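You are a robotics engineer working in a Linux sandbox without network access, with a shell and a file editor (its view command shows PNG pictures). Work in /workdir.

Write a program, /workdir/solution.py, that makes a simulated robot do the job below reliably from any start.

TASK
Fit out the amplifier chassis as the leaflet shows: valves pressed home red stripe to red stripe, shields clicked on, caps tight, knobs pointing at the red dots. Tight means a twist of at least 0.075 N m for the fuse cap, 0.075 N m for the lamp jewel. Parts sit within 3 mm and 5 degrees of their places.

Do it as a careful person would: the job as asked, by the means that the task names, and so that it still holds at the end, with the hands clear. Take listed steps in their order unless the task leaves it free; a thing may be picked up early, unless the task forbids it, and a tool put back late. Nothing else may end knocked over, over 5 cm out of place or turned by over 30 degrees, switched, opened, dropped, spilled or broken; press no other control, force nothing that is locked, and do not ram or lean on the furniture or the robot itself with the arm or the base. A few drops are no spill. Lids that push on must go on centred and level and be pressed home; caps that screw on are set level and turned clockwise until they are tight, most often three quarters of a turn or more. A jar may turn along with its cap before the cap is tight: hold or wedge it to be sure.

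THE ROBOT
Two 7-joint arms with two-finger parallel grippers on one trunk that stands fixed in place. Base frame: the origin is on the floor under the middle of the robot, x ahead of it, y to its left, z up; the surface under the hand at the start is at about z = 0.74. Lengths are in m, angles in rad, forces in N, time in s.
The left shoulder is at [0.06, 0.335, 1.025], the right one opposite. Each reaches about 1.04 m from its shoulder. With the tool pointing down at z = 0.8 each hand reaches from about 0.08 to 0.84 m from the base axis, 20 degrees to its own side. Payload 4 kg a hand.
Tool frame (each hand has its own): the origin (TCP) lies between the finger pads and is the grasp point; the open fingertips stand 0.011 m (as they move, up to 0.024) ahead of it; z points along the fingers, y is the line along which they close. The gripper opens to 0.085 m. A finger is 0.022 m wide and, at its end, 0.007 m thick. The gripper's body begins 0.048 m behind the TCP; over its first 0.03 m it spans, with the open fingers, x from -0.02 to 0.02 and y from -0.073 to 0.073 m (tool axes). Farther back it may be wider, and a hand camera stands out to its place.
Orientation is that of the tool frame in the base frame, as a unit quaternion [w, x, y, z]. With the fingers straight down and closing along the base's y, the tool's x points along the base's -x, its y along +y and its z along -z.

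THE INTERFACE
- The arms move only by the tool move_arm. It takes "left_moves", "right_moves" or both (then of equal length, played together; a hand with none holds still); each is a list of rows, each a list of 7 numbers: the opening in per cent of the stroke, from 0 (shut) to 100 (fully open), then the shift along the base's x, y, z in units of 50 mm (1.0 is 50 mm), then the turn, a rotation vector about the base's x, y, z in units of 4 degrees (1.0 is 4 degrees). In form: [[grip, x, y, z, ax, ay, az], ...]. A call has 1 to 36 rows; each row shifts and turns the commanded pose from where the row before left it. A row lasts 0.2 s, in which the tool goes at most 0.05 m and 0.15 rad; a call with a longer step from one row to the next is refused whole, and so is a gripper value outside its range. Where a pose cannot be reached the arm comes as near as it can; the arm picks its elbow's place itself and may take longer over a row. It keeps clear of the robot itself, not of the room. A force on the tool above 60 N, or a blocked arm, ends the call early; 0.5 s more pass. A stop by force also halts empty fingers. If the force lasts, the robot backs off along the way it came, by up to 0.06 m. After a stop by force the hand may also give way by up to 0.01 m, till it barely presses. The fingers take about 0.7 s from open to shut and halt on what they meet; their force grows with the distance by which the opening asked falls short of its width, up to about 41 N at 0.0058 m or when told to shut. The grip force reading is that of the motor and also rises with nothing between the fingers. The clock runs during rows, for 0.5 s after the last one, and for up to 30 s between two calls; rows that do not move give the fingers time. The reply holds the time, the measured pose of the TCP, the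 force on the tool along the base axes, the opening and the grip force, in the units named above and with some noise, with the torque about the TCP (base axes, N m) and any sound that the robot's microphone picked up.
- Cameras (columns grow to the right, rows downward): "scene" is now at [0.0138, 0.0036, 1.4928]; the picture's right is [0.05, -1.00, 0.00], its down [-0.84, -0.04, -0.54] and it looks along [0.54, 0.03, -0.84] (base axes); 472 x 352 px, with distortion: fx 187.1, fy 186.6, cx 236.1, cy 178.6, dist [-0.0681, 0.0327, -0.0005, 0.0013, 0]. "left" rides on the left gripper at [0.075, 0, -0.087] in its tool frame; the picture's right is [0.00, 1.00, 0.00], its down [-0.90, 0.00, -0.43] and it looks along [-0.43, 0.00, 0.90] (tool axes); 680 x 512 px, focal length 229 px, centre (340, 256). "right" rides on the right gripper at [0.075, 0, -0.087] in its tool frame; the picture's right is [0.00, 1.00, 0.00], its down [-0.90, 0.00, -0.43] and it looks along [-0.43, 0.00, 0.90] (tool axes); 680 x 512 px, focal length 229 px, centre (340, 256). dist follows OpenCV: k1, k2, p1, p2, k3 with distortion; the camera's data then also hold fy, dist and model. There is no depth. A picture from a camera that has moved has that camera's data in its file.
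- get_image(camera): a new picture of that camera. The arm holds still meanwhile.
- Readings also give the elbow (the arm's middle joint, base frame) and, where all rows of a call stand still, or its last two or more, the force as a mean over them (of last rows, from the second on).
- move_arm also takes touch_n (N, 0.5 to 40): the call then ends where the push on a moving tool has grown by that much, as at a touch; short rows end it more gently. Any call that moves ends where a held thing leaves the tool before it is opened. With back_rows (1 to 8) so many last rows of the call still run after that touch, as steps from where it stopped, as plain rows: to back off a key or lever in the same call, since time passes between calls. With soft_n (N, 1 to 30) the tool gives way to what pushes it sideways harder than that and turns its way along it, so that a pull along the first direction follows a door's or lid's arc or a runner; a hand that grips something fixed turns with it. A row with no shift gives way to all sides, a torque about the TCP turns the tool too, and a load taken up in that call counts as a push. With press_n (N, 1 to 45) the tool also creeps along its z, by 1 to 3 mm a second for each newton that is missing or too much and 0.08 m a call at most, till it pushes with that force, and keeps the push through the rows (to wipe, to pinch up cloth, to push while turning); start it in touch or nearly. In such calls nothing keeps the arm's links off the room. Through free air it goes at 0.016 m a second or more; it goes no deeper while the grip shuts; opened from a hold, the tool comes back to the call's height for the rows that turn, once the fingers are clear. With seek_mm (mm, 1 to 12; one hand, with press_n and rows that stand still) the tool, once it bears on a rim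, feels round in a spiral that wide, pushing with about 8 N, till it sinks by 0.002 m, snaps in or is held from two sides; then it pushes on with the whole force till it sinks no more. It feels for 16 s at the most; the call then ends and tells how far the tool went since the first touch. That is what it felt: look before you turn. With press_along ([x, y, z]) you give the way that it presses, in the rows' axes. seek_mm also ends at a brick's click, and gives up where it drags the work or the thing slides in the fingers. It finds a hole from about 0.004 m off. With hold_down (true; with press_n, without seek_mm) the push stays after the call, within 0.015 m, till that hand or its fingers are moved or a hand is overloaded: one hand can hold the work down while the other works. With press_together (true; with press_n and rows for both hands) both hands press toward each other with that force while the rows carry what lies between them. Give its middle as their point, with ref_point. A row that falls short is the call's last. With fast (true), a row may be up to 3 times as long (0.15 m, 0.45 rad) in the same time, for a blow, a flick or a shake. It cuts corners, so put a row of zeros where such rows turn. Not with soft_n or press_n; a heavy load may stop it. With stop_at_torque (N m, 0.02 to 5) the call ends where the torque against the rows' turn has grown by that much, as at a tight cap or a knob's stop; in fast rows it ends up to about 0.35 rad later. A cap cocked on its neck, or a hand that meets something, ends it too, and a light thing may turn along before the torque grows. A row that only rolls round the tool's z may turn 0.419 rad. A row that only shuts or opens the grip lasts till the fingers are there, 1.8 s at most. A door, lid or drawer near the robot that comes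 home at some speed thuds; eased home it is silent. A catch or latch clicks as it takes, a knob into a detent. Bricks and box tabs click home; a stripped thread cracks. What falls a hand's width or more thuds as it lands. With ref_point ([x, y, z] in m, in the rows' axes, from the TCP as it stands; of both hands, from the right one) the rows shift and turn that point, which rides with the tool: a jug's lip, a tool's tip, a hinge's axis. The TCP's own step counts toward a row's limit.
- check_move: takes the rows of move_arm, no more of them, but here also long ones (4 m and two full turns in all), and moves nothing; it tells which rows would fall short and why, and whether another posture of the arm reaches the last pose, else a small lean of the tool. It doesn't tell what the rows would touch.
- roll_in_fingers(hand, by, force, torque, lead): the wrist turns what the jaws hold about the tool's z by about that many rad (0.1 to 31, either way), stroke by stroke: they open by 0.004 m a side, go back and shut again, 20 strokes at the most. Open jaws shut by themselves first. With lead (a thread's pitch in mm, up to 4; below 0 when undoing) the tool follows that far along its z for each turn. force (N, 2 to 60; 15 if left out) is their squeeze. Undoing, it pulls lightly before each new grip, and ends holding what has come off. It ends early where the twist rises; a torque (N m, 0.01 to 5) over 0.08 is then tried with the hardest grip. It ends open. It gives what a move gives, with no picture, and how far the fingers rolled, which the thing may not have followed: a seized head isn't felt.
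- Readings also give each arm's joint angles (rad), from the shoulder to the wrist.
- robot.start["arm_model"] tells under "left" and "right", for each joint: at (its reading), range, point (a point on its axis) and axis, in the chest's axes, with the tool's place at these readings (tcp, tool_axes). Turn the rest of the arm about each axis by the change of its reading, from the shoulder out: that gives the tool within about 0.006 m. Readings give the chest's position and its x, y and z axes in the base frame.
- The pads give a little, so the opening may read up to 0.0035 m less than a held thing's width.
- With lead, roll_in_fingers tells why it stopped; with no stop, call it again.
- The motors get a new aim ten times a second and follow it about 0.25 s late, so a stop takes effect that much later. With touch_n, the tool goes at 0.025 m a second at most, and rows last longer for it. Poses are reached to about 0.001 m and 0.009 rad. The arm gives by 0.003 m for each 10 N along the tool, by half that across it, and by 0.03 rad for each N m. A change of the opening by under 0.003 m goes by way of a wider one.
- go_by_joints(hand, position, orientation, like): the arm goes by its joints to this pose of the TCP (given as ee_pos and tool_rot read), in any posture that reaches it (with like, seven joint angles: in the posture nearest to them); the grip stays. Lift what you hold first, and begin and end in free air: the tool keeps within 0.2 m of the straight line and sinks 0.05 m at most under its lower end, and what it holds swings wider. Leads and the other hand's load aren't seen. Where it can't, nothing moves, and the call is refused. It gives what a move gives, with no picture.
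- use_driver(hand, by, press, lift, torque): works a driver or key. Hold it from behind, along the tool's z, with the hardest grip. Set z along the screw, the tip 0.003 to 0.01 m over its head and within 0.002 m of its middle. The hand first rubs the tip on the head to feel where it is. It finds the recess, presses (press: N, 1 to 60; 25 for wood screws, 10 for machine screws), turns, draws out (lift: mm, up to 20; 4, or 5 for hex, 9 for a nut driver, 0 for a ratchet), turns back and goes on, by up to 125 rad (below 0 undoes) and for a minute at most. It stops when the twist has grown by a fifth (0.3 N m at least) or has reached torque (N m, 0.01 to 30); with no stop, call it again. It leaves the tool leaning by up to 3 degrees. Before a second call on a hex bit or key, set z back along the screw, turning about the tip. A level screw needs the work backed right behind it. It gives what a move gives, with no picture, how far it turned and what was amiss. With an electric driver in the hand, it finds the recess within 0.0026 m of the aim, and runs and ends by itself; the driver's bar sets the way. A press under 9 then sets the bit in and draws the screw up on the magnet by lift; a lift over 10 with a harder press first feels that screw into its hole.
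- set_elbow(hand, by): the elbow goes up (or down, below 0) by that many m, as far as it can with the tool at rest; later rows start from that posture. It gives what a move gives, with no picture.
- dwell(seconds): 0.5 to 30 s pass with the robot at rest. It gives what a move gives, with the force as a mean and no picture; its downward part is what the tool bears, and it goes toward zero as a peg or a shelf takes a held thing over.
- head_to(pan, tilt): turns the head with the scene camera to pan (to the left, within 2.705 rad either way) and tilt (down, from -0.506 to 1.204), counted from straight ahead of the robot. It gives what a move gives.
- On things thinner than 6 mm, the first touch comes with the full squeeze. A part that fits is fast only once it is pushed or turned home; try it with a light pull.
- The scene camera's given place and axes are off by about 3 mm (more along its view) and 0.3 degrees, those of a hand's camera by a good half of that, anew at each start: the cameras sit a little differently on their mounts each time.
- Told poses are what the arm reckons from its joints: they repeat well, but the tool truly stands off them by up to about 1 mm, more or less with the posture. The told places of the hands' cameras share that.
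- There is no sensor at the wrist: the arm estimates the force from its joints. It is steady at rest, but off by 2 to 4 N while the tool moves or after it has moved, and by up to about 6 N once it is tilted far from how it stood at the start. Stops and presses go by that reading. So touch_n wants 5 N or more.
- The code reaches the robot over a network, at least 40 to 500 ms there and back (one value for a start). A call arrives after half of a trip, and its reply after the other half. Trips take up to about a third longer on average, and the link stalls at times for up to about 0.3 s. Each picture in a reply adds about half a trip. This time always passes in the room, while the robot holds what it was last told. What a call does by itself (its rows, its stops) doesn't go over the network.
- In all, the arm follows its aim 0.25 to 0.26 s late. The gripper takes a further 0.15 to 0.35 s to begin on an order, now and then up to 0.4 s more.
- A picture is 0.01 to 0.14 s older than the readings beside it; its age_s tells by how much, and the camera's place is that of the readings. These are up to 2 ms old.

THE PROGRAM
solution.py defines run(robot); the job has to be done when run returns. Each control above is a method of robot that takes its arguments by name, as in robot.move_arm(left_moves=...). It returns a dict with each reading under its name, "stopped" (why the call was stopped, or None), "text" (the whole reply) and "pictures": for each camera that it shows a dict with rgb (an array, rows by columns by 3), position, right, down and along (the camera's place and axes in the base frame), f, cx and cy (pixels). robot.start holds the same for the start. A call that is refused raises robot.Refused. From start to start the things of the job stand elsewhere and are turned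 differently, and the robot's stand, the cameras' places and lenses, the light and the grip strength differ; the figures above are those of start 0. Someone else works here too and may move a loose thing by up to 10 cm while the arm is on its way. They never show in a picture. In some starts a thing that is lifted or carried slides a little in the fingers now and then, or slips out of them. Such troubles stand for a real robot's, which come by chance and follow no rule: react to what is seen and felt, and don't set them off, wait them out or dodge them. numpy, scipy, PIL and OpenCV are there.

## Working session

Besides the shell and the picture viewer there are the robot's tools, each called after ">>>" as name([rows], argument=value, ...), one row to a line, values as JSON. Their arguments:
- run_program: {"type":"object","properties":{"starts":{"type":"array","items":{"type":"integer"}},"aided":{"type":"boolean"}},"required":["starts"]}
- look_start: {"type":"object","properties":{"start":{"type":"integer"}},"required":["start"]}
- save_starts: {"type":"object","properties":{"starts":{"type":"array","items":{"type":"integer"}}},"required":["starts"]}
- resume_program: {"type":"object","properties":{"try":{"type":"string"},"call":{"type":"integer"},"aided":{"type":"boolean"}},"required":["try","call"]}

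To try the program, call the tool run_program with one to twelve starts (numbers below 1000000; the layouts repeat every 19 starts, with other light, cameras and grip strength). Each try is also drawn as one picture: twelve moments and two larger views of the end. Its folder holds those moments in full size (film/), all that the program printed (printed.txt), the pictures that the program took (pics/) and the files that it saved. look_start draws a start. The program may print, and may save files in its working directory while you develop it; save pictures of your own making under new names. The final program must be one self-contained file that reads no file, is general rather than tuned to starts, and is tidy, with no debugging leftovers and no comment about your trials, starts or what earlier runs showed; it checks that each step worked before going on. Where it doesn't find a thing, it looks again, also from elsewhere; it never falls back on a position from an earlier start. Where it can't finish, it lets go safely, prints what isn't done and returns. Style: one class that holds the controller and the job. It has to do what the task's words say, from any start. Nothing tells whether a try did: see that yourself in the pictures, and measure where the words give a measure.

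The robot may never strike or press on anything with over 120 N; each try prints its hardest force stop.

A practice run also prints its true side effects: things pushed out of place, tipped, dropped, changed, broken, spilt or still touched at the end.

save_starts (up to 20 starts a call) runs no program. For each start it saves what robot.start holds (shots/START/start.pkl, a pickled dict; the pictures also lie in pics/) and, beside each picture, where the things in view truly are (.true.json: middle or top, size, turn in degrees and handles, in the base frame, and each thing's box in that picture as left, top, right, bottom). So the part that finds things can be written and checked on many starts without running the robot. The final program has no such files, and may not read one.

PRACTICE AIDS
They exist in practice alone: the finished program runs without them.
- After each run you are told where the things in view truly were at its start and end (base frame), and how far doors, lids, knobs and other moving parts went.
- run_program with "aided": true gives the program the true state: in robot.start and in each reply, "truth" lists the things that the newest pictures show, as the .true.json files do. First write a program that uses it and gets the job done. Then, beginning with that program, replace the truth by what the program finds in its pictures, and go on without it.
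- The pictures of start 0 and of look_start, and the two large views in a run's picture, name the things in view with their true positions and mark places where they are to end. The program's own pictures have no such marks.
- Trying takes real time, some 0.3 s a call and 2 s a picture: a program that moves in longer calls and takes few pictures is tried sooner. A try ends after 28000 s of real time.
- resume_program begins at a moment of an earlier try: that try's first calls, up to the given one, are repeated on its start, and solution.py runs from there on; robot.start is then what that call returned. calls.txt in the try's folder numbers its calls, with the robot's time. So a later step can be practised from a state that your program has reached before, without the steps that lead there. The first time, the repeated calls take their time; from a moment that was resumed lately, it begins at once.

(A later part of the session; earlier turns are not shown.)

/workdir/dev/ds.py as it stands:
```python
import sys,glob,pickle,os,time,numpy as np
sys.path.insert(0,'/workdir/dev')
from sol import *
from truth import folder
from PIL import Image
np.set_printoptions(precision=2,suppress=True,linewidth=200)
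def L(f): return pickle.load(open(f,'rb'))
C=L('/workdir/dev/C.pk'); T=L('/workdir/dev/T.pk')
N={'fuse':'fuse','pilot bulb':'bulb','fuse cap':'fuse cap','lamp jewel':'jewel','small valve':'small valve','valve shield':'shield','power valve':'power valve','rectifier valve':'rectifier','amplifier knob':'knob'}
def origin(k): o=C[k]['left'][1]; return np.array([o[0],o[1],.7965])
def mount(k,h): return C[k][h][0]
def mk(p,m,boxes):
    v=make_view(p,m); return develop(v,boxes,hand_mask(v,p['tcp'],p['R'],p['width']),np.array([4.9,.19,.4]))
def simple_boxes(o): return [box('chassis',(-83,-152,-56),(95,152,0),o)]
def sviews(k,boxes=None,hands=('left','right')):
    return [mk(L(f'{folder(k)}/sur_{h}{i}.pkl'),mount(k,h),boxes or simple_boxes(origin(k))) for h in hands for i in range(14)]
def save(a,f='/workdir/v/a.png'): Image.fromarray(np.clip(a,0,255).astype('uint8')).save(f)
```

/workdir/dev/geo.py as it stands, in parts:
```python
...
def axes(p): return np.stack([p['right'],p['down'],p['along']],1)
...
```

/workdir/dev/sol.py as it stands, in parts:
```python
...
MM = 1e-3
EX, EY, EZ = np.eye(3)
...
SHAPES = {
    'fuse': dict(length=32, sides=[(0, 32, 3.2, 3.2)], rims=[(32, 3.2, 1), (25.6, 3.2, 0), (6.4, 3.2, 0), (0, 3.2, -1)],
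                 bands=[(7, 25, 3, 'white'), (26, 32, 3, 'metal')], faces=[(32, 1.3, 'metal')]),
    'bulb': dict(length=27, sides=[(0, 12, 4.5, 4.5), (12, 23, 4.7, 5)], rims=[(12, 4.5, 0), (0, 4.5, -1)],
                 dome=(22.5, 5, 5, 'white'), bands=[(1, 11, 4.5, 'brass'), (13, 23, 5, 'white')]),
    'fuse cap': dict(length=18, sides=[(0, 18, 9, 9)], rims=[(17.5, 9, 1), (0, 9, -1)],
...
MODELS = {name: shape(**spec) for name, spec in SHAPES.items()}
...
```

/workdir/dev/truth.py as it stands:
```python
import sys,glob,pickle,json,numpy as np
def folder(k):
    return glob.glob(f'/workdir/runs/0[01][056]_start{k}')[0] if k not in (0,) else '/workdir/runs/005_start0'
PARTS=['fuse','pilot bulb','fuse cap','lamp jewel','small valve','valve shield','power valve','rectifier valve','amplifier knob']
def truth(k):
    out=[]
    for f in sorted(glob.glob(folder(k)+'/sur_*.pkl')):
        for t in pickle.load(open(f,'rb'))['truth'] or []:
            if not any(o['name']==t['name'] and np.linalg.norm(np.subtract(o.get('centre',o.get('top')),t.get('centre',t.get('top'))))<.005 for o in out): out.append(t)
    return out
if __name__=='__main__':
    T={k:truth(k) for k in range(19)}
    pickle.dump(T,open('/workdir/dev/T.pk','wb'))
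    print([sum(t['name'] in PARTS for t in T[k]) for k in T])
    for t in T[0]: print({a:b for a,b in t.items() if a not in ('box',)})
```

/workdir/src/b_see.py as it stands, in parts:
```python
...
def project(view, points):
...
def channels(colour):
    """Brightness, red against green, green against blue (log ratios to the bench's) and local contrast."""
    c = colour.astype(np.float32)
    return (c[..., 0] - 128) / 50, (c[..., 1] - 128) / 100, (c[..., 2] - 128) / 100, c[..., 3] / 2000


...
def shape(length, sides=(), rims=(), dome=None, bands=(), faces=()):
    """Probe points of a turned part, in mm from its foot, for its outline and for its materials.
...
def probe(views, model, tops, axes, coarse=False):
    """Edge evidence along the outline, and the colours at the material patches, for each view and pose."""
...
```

View /workdir/v/a.png

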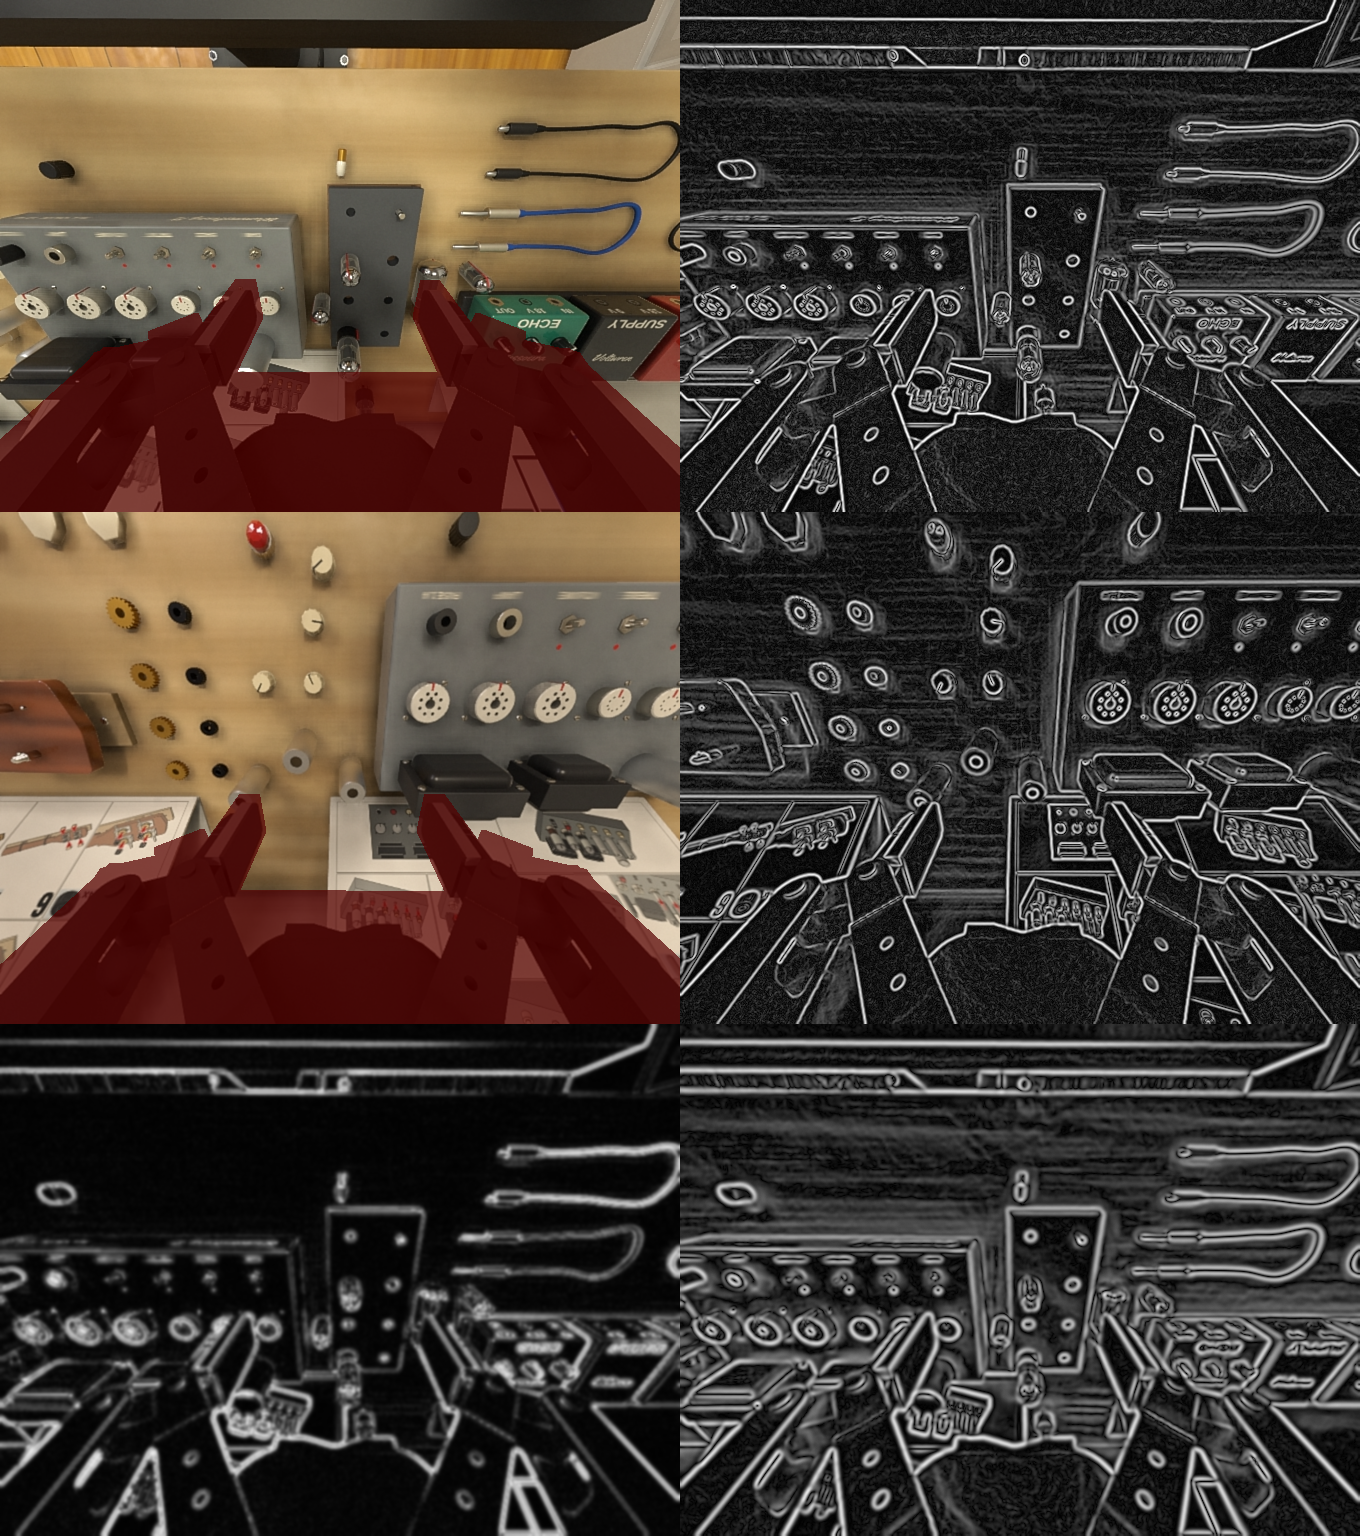

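```bash
cd /workdir; cat > dev/t2.py <<'E'
from ds import *
import copy
def near(V,c,n=8):
    W=[v for v in V if (lambda u:10<u[0]<670 and 10<u[1]<500 and v.depth[int(u[1]),int(u[0])]*MM>(c-v.pos)@v.axes[:,2])(project(v,c))]
    W.sort(key=lambda v:np.linalg.norm(v.pos-c)); return W[:n]
def escore(V,m,tops,axes,coarse=False):
    p=probe(V,m,tops,axes,coarse); w=p.weight*p.seen
    return (p.edge*w).sum((0,2))/(w.sum((0,2))+1e-9)
if __name__=='__main__':
  S={}; D={}; curves={}
  for k in range(4,19):
    V=sviews(k)
    for t in T[k]:
        if t['name'] not in N or t['tilt']>1: continue
        n=N[t['name']]; m=MODELS[n]; c=np.array(t['centre']); top=np.array([c[0],c[1],t['foot_top_z'][1]]); W=near(V,top)
        g=np.array([[x,y,0] for x in np.arange(-2,2.1,.5) for y in np.arange(-2,2.1,.5)])*MM
        s=escore(W,m,top+g,np.tile(EZ,(len(g),1))); top=top+g[s.argmax()]
        D.setdefault(n,[]).append([*g[s.argmax()][:2]*1000,s.max()])
        p=probe(W,m,top[None],EZ[None])
        for i,(mat,col,w) in enumerate(p.patches):
            S.setdefault((n,i,mat),[]).append(np.stack(channels(col),-1)[w>.45])
        # ring scan: edge response of near / far half rims over (s,r), side lines over (s,r)
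        Ln=SHAPES[n]['length']; R=max(x[2] for x in SHAPES[n]['sides'])
        ss=np.linspace(-2,Ln+2,60); rr=np.linspace(0.5,R+4,40); img=np.zeros((4,60,40))
        if k%2==0:
          for j,r in enumerate(rr):
            mm=shape(0,sides=[(-.5,.5,r,r)],rims=[(0,r,1)],dome=(0,r,r,'x')); p=probe(W,mm,top+(ss[:,None]-Ln)*MM*EZ,np.tile(EZ,(60,1)))
            x=mm.points[:,2]; idx=np.arange(len(x)); nd=len(x)-10
            for q,sel in enumerate((idx<4,(idx>=4)&(idx<nd)&(x>0),(idx>=4)&(idx<nd)&(x<0),idx>=nd)):
                w=(p.weight*p.seen)[...,sel]; img[q,:,j]=(p.edge[...,sel]*w).sum((0,2))/(w.sum((0,2))+1e-9)
          curves.setdefault(n,[]).append(img)
  for n,d in D.items(): d=np.array(d); print(n,len(d),'mean',d.mean(0),'std',d.std(0),'min',d[:,2].min().round(2))
  for key,s in S.items():
    s=np.concatenate(s); print(key,len(s),*[np.percentile(s[:,i]*(10 if i==3 else 1),[5,25,50,75,95]) for i in range(4)])
  pickle.dump({n:np.mean(c,0) for n,c in curves.items()},open('/workdir/v/curves.pk','wb'))
E
time python3 dev/t2.py
cat > dev/t2b.py <<'E'
from ds import *
Cv=L('/workdir/v/curves.pk'); rows=[]
for n,img in Cv.items():
    Ln=SHAPES[n]['length']; R=max(x[2] for x in SHAPES[n]['sides']); ss=np.linspace(-2,Ln+2,60); rr=np.linspace(0.5,R+4,40)
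    print(n)
    for q,nm in enumerate(('side','near','far','dome')):
        a=img[q]
        if q==0: print('  side',' '.join('%.0f:%.1f(%.2f)'%(ss[i],rr[a[i].argmax()],a[i].max()) for i in range(2,60,5))); continue
        pk=np.argwhere((a==maximum_filter(a,5))&(a>.15)); pk=sorted(pk,key=lambda p:-a[tuple(p)])[:5]
        print('  ',nm,' '.join('s%.1f r%.1f (%.2f)'%(ss[i],rr[j],a[i,j]) for i,j in pk))
E
python3 dev/t2b.py
```

```text
fuse 15 mean [0.07 0.13 0.74] std [0.81 0.59 0.07] min 0.56
bulb 13 mean [-0.15 -0.27  0.86] std [0.77 0.58 0.13] min 0.69
fuse cap 15 mean [0.07 0.03 1.  ] std [0.73 0.5  0.09] min 0.9
jewel 15 mean [ 0.03 -0.37  0.9 ] std [0.76 0.69 0.09] min 0.79
small valve 38 mean [0.36 0.16 0.61] std [1.03 0.76 0.05] min 0.5
shield 45 mean [-0.04  0.01  0.91] std [0.61 0.52 0.07] min 0.75
power valve 29 mean [ 1.31 -0.12  0.76] std [0.78 0.81 0.09] min 0.61
rectifier 11 mean [ 0.23 -0.09  0.66] std [0.81 0.7  0.03] min 0.61
knob 53 mean [-0.04 -0.05  0.89] std [0.68 0.55 0.05] min 0.78
('fuse', 0, 'white') 63 [-0.84 -0.72 -0.58 -0.42 -0.18] [-0.19 -0.18 -0.17 -0.16 -0.12] [-0.35 -0.32 -0.31 -0.28 -0.25] [0.05 0.2  0.3  0.45 0.59]
('fuse', 1, 'metal') 63 [-0.88 -0.65 -0.58 -0.47  0.01] [-0.17 -0.16 -0.15 -0.13 -0.11] [-0.31 -0.28 -0.26 -0.23 -0.2 ] [0.43 0.62 0.74 0.82 0.94]
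('fuse', 2, 'metal') 960 [0.06 0.2  0.42 0.76 0.88] [-0.21 -0.18 -0.13 -0.12 -0.11] [-0.42 -0.36 -0.24 -0.22 -0.2 ] [0.75 0.9  0.99 1.07 1.12]
('bulb', 0, 'white') 728 [0.08 0.3  0.42 0.52 0.68] [-0.16 -0.14 -0.13 -0.11 -0.09] [-0.28 -0.25 -0.24 -0.22 -0.17] [0.26 0.43 0.54 0.65 0.86]
('bulb', 1, 'brass') 459 [-0.96 -0.78 -0.64 -0.49 -0.24] [0.08 0.14 0.19 0.23 0.26] [0.12 0.3  0.5  0.7  0.95] [0.31 0.42 0.51 0.61 0.79]
('bulb', 2, 'white') 459 [-0.44 -0.22 -0.1   0.04  0.24] [-0.1  -0.08 -0.04 -0.02  0.03] [-0.22 -0.17 -0.12 -0.06  0.03] [0.09 0.18 0.27 0.37 0.59]
('fuse cap', 0, 'black') 540 [-1.58 -1.4  -1.27 -1.08 -0.74] [-0.03  0.    0.02  0.04  0.08] [-0.1  -0.03  0.02  0.07  0.18] [0.13 0.36 0.54 0.65 0.81]
('fuse cap', 1, 'black') 960 [-1.04 -0.94 -0.82 -0.64 -0.3 ] [-0.16 -0.15 -0.14 -0.13 -0.09] [-0.33 -0.3  -0.29 -0.27 -0.19] [0.07 0.12 0.23 0.37 0.57]
('jewel', 0, 'red') 840 [-0.86 -0.7  -0.62 -0.49 -0.08] [0.48 0.78 0.92 1.05 1.18] [-0.33 -0.22 -0.17 -0.12 -0.04] [0.13 0.27 0.41 0.57 0.83]
('jewel', 1, 'red') 450 [-0.92 -0.68 -0.5  -0.3   0.01] [0.   0.1  0.22 0.37 0.56] [-0.2  -0.11 -0.04  0.02  0.1 ] [0.19 0.33 0.43 0.53 0.74]
('jewel', 2, 'metal') 450 [-0.62 -0.48 -0.4  -0.32 -0.16] [0.01 0.03 0.05 0.06 0.07] [0.02 0.06 0.09 0.11 0.15] [0.11 0.17 0.22 0.28 0.39]
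('small valve', 0, 'mirror') 2128 [-0.56 -0.24 -0.08  0.08  0.44] [-0.18 -0.15 -0.13 -0.1   0.13] [-0.38 -0.31 -0.29 -0.26 -0.15] [0.35 0.51 0.64 0.78 0.94]
('small valve', 1, 'plate') 1071 [-0.76 -0.62 -0.54 -0.44 -0.22] [-0.15 -0.13 -0.12 -0.1   0.27] [-0.28 -0.26 -0.25 -0.24 -0.2 ] [0.13 0.24 0.32 0.41 0.58]
('small valve', 2, 'glass') 1071 [-0.6  -0.48 -0.4  -0.28 -0.08] [-0.16 -0.14 -0.13 -0.12  0.13] [-0.28 -0.27 -0.26 -0.24 -0.22] [0.09 0.16 0.23 0.35 0.52]
('shield', 0, 'metal') 2078 [-0.34 -0.2  -0.14 -0.08  0.  ] [-0.11 -0.04 -0.02 -0.01  0.01] [-0.25 -0.13 -0.07 -0.04  0.  ] [0.02 0.04 0.05 0.08 0.15]
('shield', 1, 'grey') 2774 [-0.04  0.04  0.12  0.2   0.62] [-0.17 -0.15 -0.14 -0.13 -0.12] [-0.32 -0.28 -0.26 -0.25 -0.24] [0.06 0.14 0.23 0.34 0.57]
('shield', 2, 'hole') 2784 [-1.8  -1.36 -1.1  -0.9  -0.72] [-0.1  -0.04  0.    0.02  0.04] [-0.18 -0.09  0.    0.05  0.09] [0.3  0.54 0.75 0.9  1.01]
('power valve', 0, 'mirror') 1510 [-0.32 -0.1   0.    0.14  0.42] [-0.17 -0.15 -0.14 -0.12  0.11] [-0.36 -0.29 -0.28 -0.27 -0.23] [0.12 0.26 0.43 0.65 0.9 ]
('power valve', 1, 'black') 1467 [-1.86 -1.44 -1.24 -1.04 -0.62] [-0.18 -0.14 -0.05  0.01  0.55] [-0.35 -0.3  -0.23 -0.07  0.04] [0.13 0.3  0.44 0.55 0.72]
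('power valve', 2, 'plate') 1468 [-0.9  -0.7  -0.56 -0.4  -0.18] [-0.16 -0.14 -0.12 -0.1  -0.04] [-0.29 -0.26 -0.24 -0.22 -0.15] [0.12 0.21 0.3  0.4  0.58]
('rectifier', 0, 'mirror') 614 [-0.39 -0.14  0.02  0.14  0.37] [-0.16 -0.15 -0.14 -0.12  0.04] [-0.35 -0.29 -0.28 -0.26 -0.23] [0.08 0.2  0.34 0.52 0.79]
('rectifier', 1, 'brown') 369 [-1.49 -1.14 -0.98 -0.86 -0.54] [-0.01  0.13  0.23  0.32  0.44] [-0.24 -0.15 -0.06  0.04  0.14] [0.14 0.22 0.31 0.44 0.69]
('rectifier', 2, 'plate') 369 [-0.64 -0.56 -0.48 -0.32 -0.07] [-0.15 -0.14 -0.13 -0.11 -0.06] [-0.3  -0.27 -0.25 -0.23 -0.18] [0.06 0.12 0.2  0.32 0.5 ]
('knob', 0, 'cream') 798 [-0.56 -0.34 -0.14  0.06  0.26] [-0.1  -0.09 -0.07 -0.04 -0.01] [-0.15 -0.12 -0.08 -0.03  0.02] [0.1  0.17 0.23 0.32 0.6 ]
('knob', 1, 'cream') 3389 [0.1  0.34 0.4  0.44 0.54] [-0.13 -0.12 -0.11 -0.11 -0.1 ] [-0.18 -0.15 -0.15 -0.14 -0.12] [0.08 0.16 0.29 0.5  0.81]
fuse
  side -1:3.8(0.02) 2:2.7(0.04) 5:7.2(0.07) 8:2.2(0.16) 11:4.6(0.31) 14:4.5(0.52) 18:4.6(0.44) 21:4.5(0.25) 24:3.6(0.22) 27:3.1(0.58) 30:3.1(1.20) 33:3.1(1.41)
   near s32.8 r3.1 (1.32) s18.1 r4.5 (0.40) s12.0 r2.4 (0.36)
   far s32.8 r2.9 (1.45)
   dome s32.2 r3.1 (1.45)
bulb
  side -1:4.3(0.54) 2:4.5(0.73) 4:4.7(0.58) 7:4.9(0.37) 10:5.3(0.24) 12:4.9(0.48) 15:5.1(0.78) 17:5.1(0.91) 20:5.1(0.92) 23:4.9(0.90) 25:4.1(0.98) 28:4.1(0.80)
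   near s1.7 r4.5 (0.93) s26.4 r3.9 (0.85) s14.8 r4.9 (0.73) s1.2 r8.7 (0.16)
   far s25.8 r4.1 (1.30) s1.2 r5.3 (0.25)
   dome s24.3 r4.3 (1.27) s-0.4 r4.9 (0.25)
fuse cap
  side -1:8.5(1.24) 1:8.8(1.28) 2:8.8(1.29) 4:8.8(1.28) 6:8.8(1.29) 8:8.8(1.31) 10:8.8(1.31) 12:8.8(1.29) 14:8.8(1.25) 16:8.5(1.22) 17:8.2(1.20) 19:8.2(1.15)
   near s1.4 r8.5 (1.33) s18.1 r8.2 (0.88) s-1.3 r13.0 (0.36)
   far s17.8 r8.2 (1.48)
   dome s14.0 r8.8 (1.46)
jewel
  side -1:10.2(0.51) 1:10.2(0.50) 3:7.7(0.56) 5:7.7(0.76) 8:8.0(0.89) 10:8.0(1.05) 12:8.0(1.13) 14:8.0(1.21) 17:8.4(1.23) 19:8.0(1.12) 21:8.0(0.86) 23:8.0(0.57)
   near s16.9 r8.0 (1.04) s11.2 r7.7 (1.02) s-0.2 r9.8 (0.58) s-1.6 r14.5 (0.45) s5.5 r14.5 (0.40)
   far s17.8 r8.0 (1.23) s19.6 r14.1 (0.15)
   dome s14.7 r8.4 (1.22) s15.2 r14.5 (0.16)
small valve
  side 0:10.6(0.76) 5:10.9(1.05) 11:10.9(1.13) 16:10.9(1.09) 21:10.9(1.04) 26:10.9(0.98) 32:10.9(0.87) 37:10.9(0.64) 42:10.9(0.49) 47:8.0(0.58) 53:8.0(0.45) 58:9.1(0.21)
   near s11.7 r10.9 (0.92) s46.3 r10.2 (0.52) s22.2 r7.3 (0.49) s46.3 r7.7 (0.41)
   far s51.6 r8.0 (0.61) s50.5 r9.8 (0.60) s47.4 r2.3 (0.17) s12.7 r11.3 (0.15)
   dome s49.5 r8.0 (0.61) s46.3 r10.2 (0.61) s46.3 r2.7 (0.17) s11.7 r11.6 (0.17)
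shield
  side 0:14.0(0.60) 6:14.0(0.68) 12:14.0(0.75) 18:14.0(0.75) 24:14.0(0.72) 30:14.0(0.73) 37:14.0(0.77) 43:14.0(0.81) 49:14.0(0.81) 55:13.5(0.88) 61:13.5(0.95) 67:5.4(1.56)
   near s66.6 r5.4 (1.59) s64.2 r12.2 (0.94) s7.6 r14.4 (0.51) s0.4 r14.0 (0.50) s16.1 r14.4 (0.37)
   far s66.6 r5.9 (1.57) s66.6 r13.1 (1.20)
   dome s65.4 r5.4 (1.49) s60.6 r14.0 (1.12)
power valve
  side 1:14.6(0.44) 8:14.6(0.74) 15:15.1(0.81) 23:15.6(0.76) 30:14.1(0.87) 37:14.6(0.78) 45:14.6(0.88) 52:15.1(0.81) 59:15.1(0.66) 67:14.1(0.67) 74:14.1(0.67) 81:12.7(0.32)
   near s33.0 r14.1 (1.03) s14.0 r15.6 (0.89) s47.6 r14.6 (0.62) s43.2 r11.2 (0.54) s69.4 r14.6 (0.54)
   far s76.7 r12.7 (0.80) s50.5 r15.6 (0.18)
   dome s69.4 r14.6 (0.80) s33.0 r15.1 (0.18) s38.8 r15.6 (0.17)
rectifier
  side 1:15.2(0.44) 10:16.3(0.61) 18:16.3(0.54) 27:17.4(0.63) 35:18.4(0.82) 44:18.4(0.80) 52:18.4(0.79) 61:17.9(0.84) 69:18.4(0.83) 78:18.4(0.68) 86:17.9(0.74) 95:16.8(0.48)
   near s40.4 r17.9 (0.98) s16.6 r15.7 (0.82) s86.1 r17.9 (0.59) s45.5 r11.9 (0.59) s86.1 r15.2 (0.54)
   far s94.6 r14.1 (0.70) s91.2 r16.8 (0.67) s94.6 r7.6 (0.23) s76.0 r5.9 (0.18) s74.3 r7.6 (0.16)
   dome s86.1 r15.7 (0.70) s84.4 r17.9 (0.67) s96.3 r7.0 (0.22)
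knob
  side -1:11.0(0.66) 0:10.7(0.66) 2:10.7(0.68) 4:10.3(0.70) 6:9.7(0.74) 8:9.7(0.84) 9:9.4(0.95) 11:9.4(1.06) 13:9.4(1.17) 15:9.0(1.25) 17:9.0(1.26) 18:9.0(1.22)
   near s17.2 r9.0 (1.00) s-0.2 r11.0 (0.69)
   far s16.9 r9.0 (1.35)
   dome s14.0 r9.4 (1.34)
real	0m39.992s
user	0m37.427s
sys	0m1.494s
```

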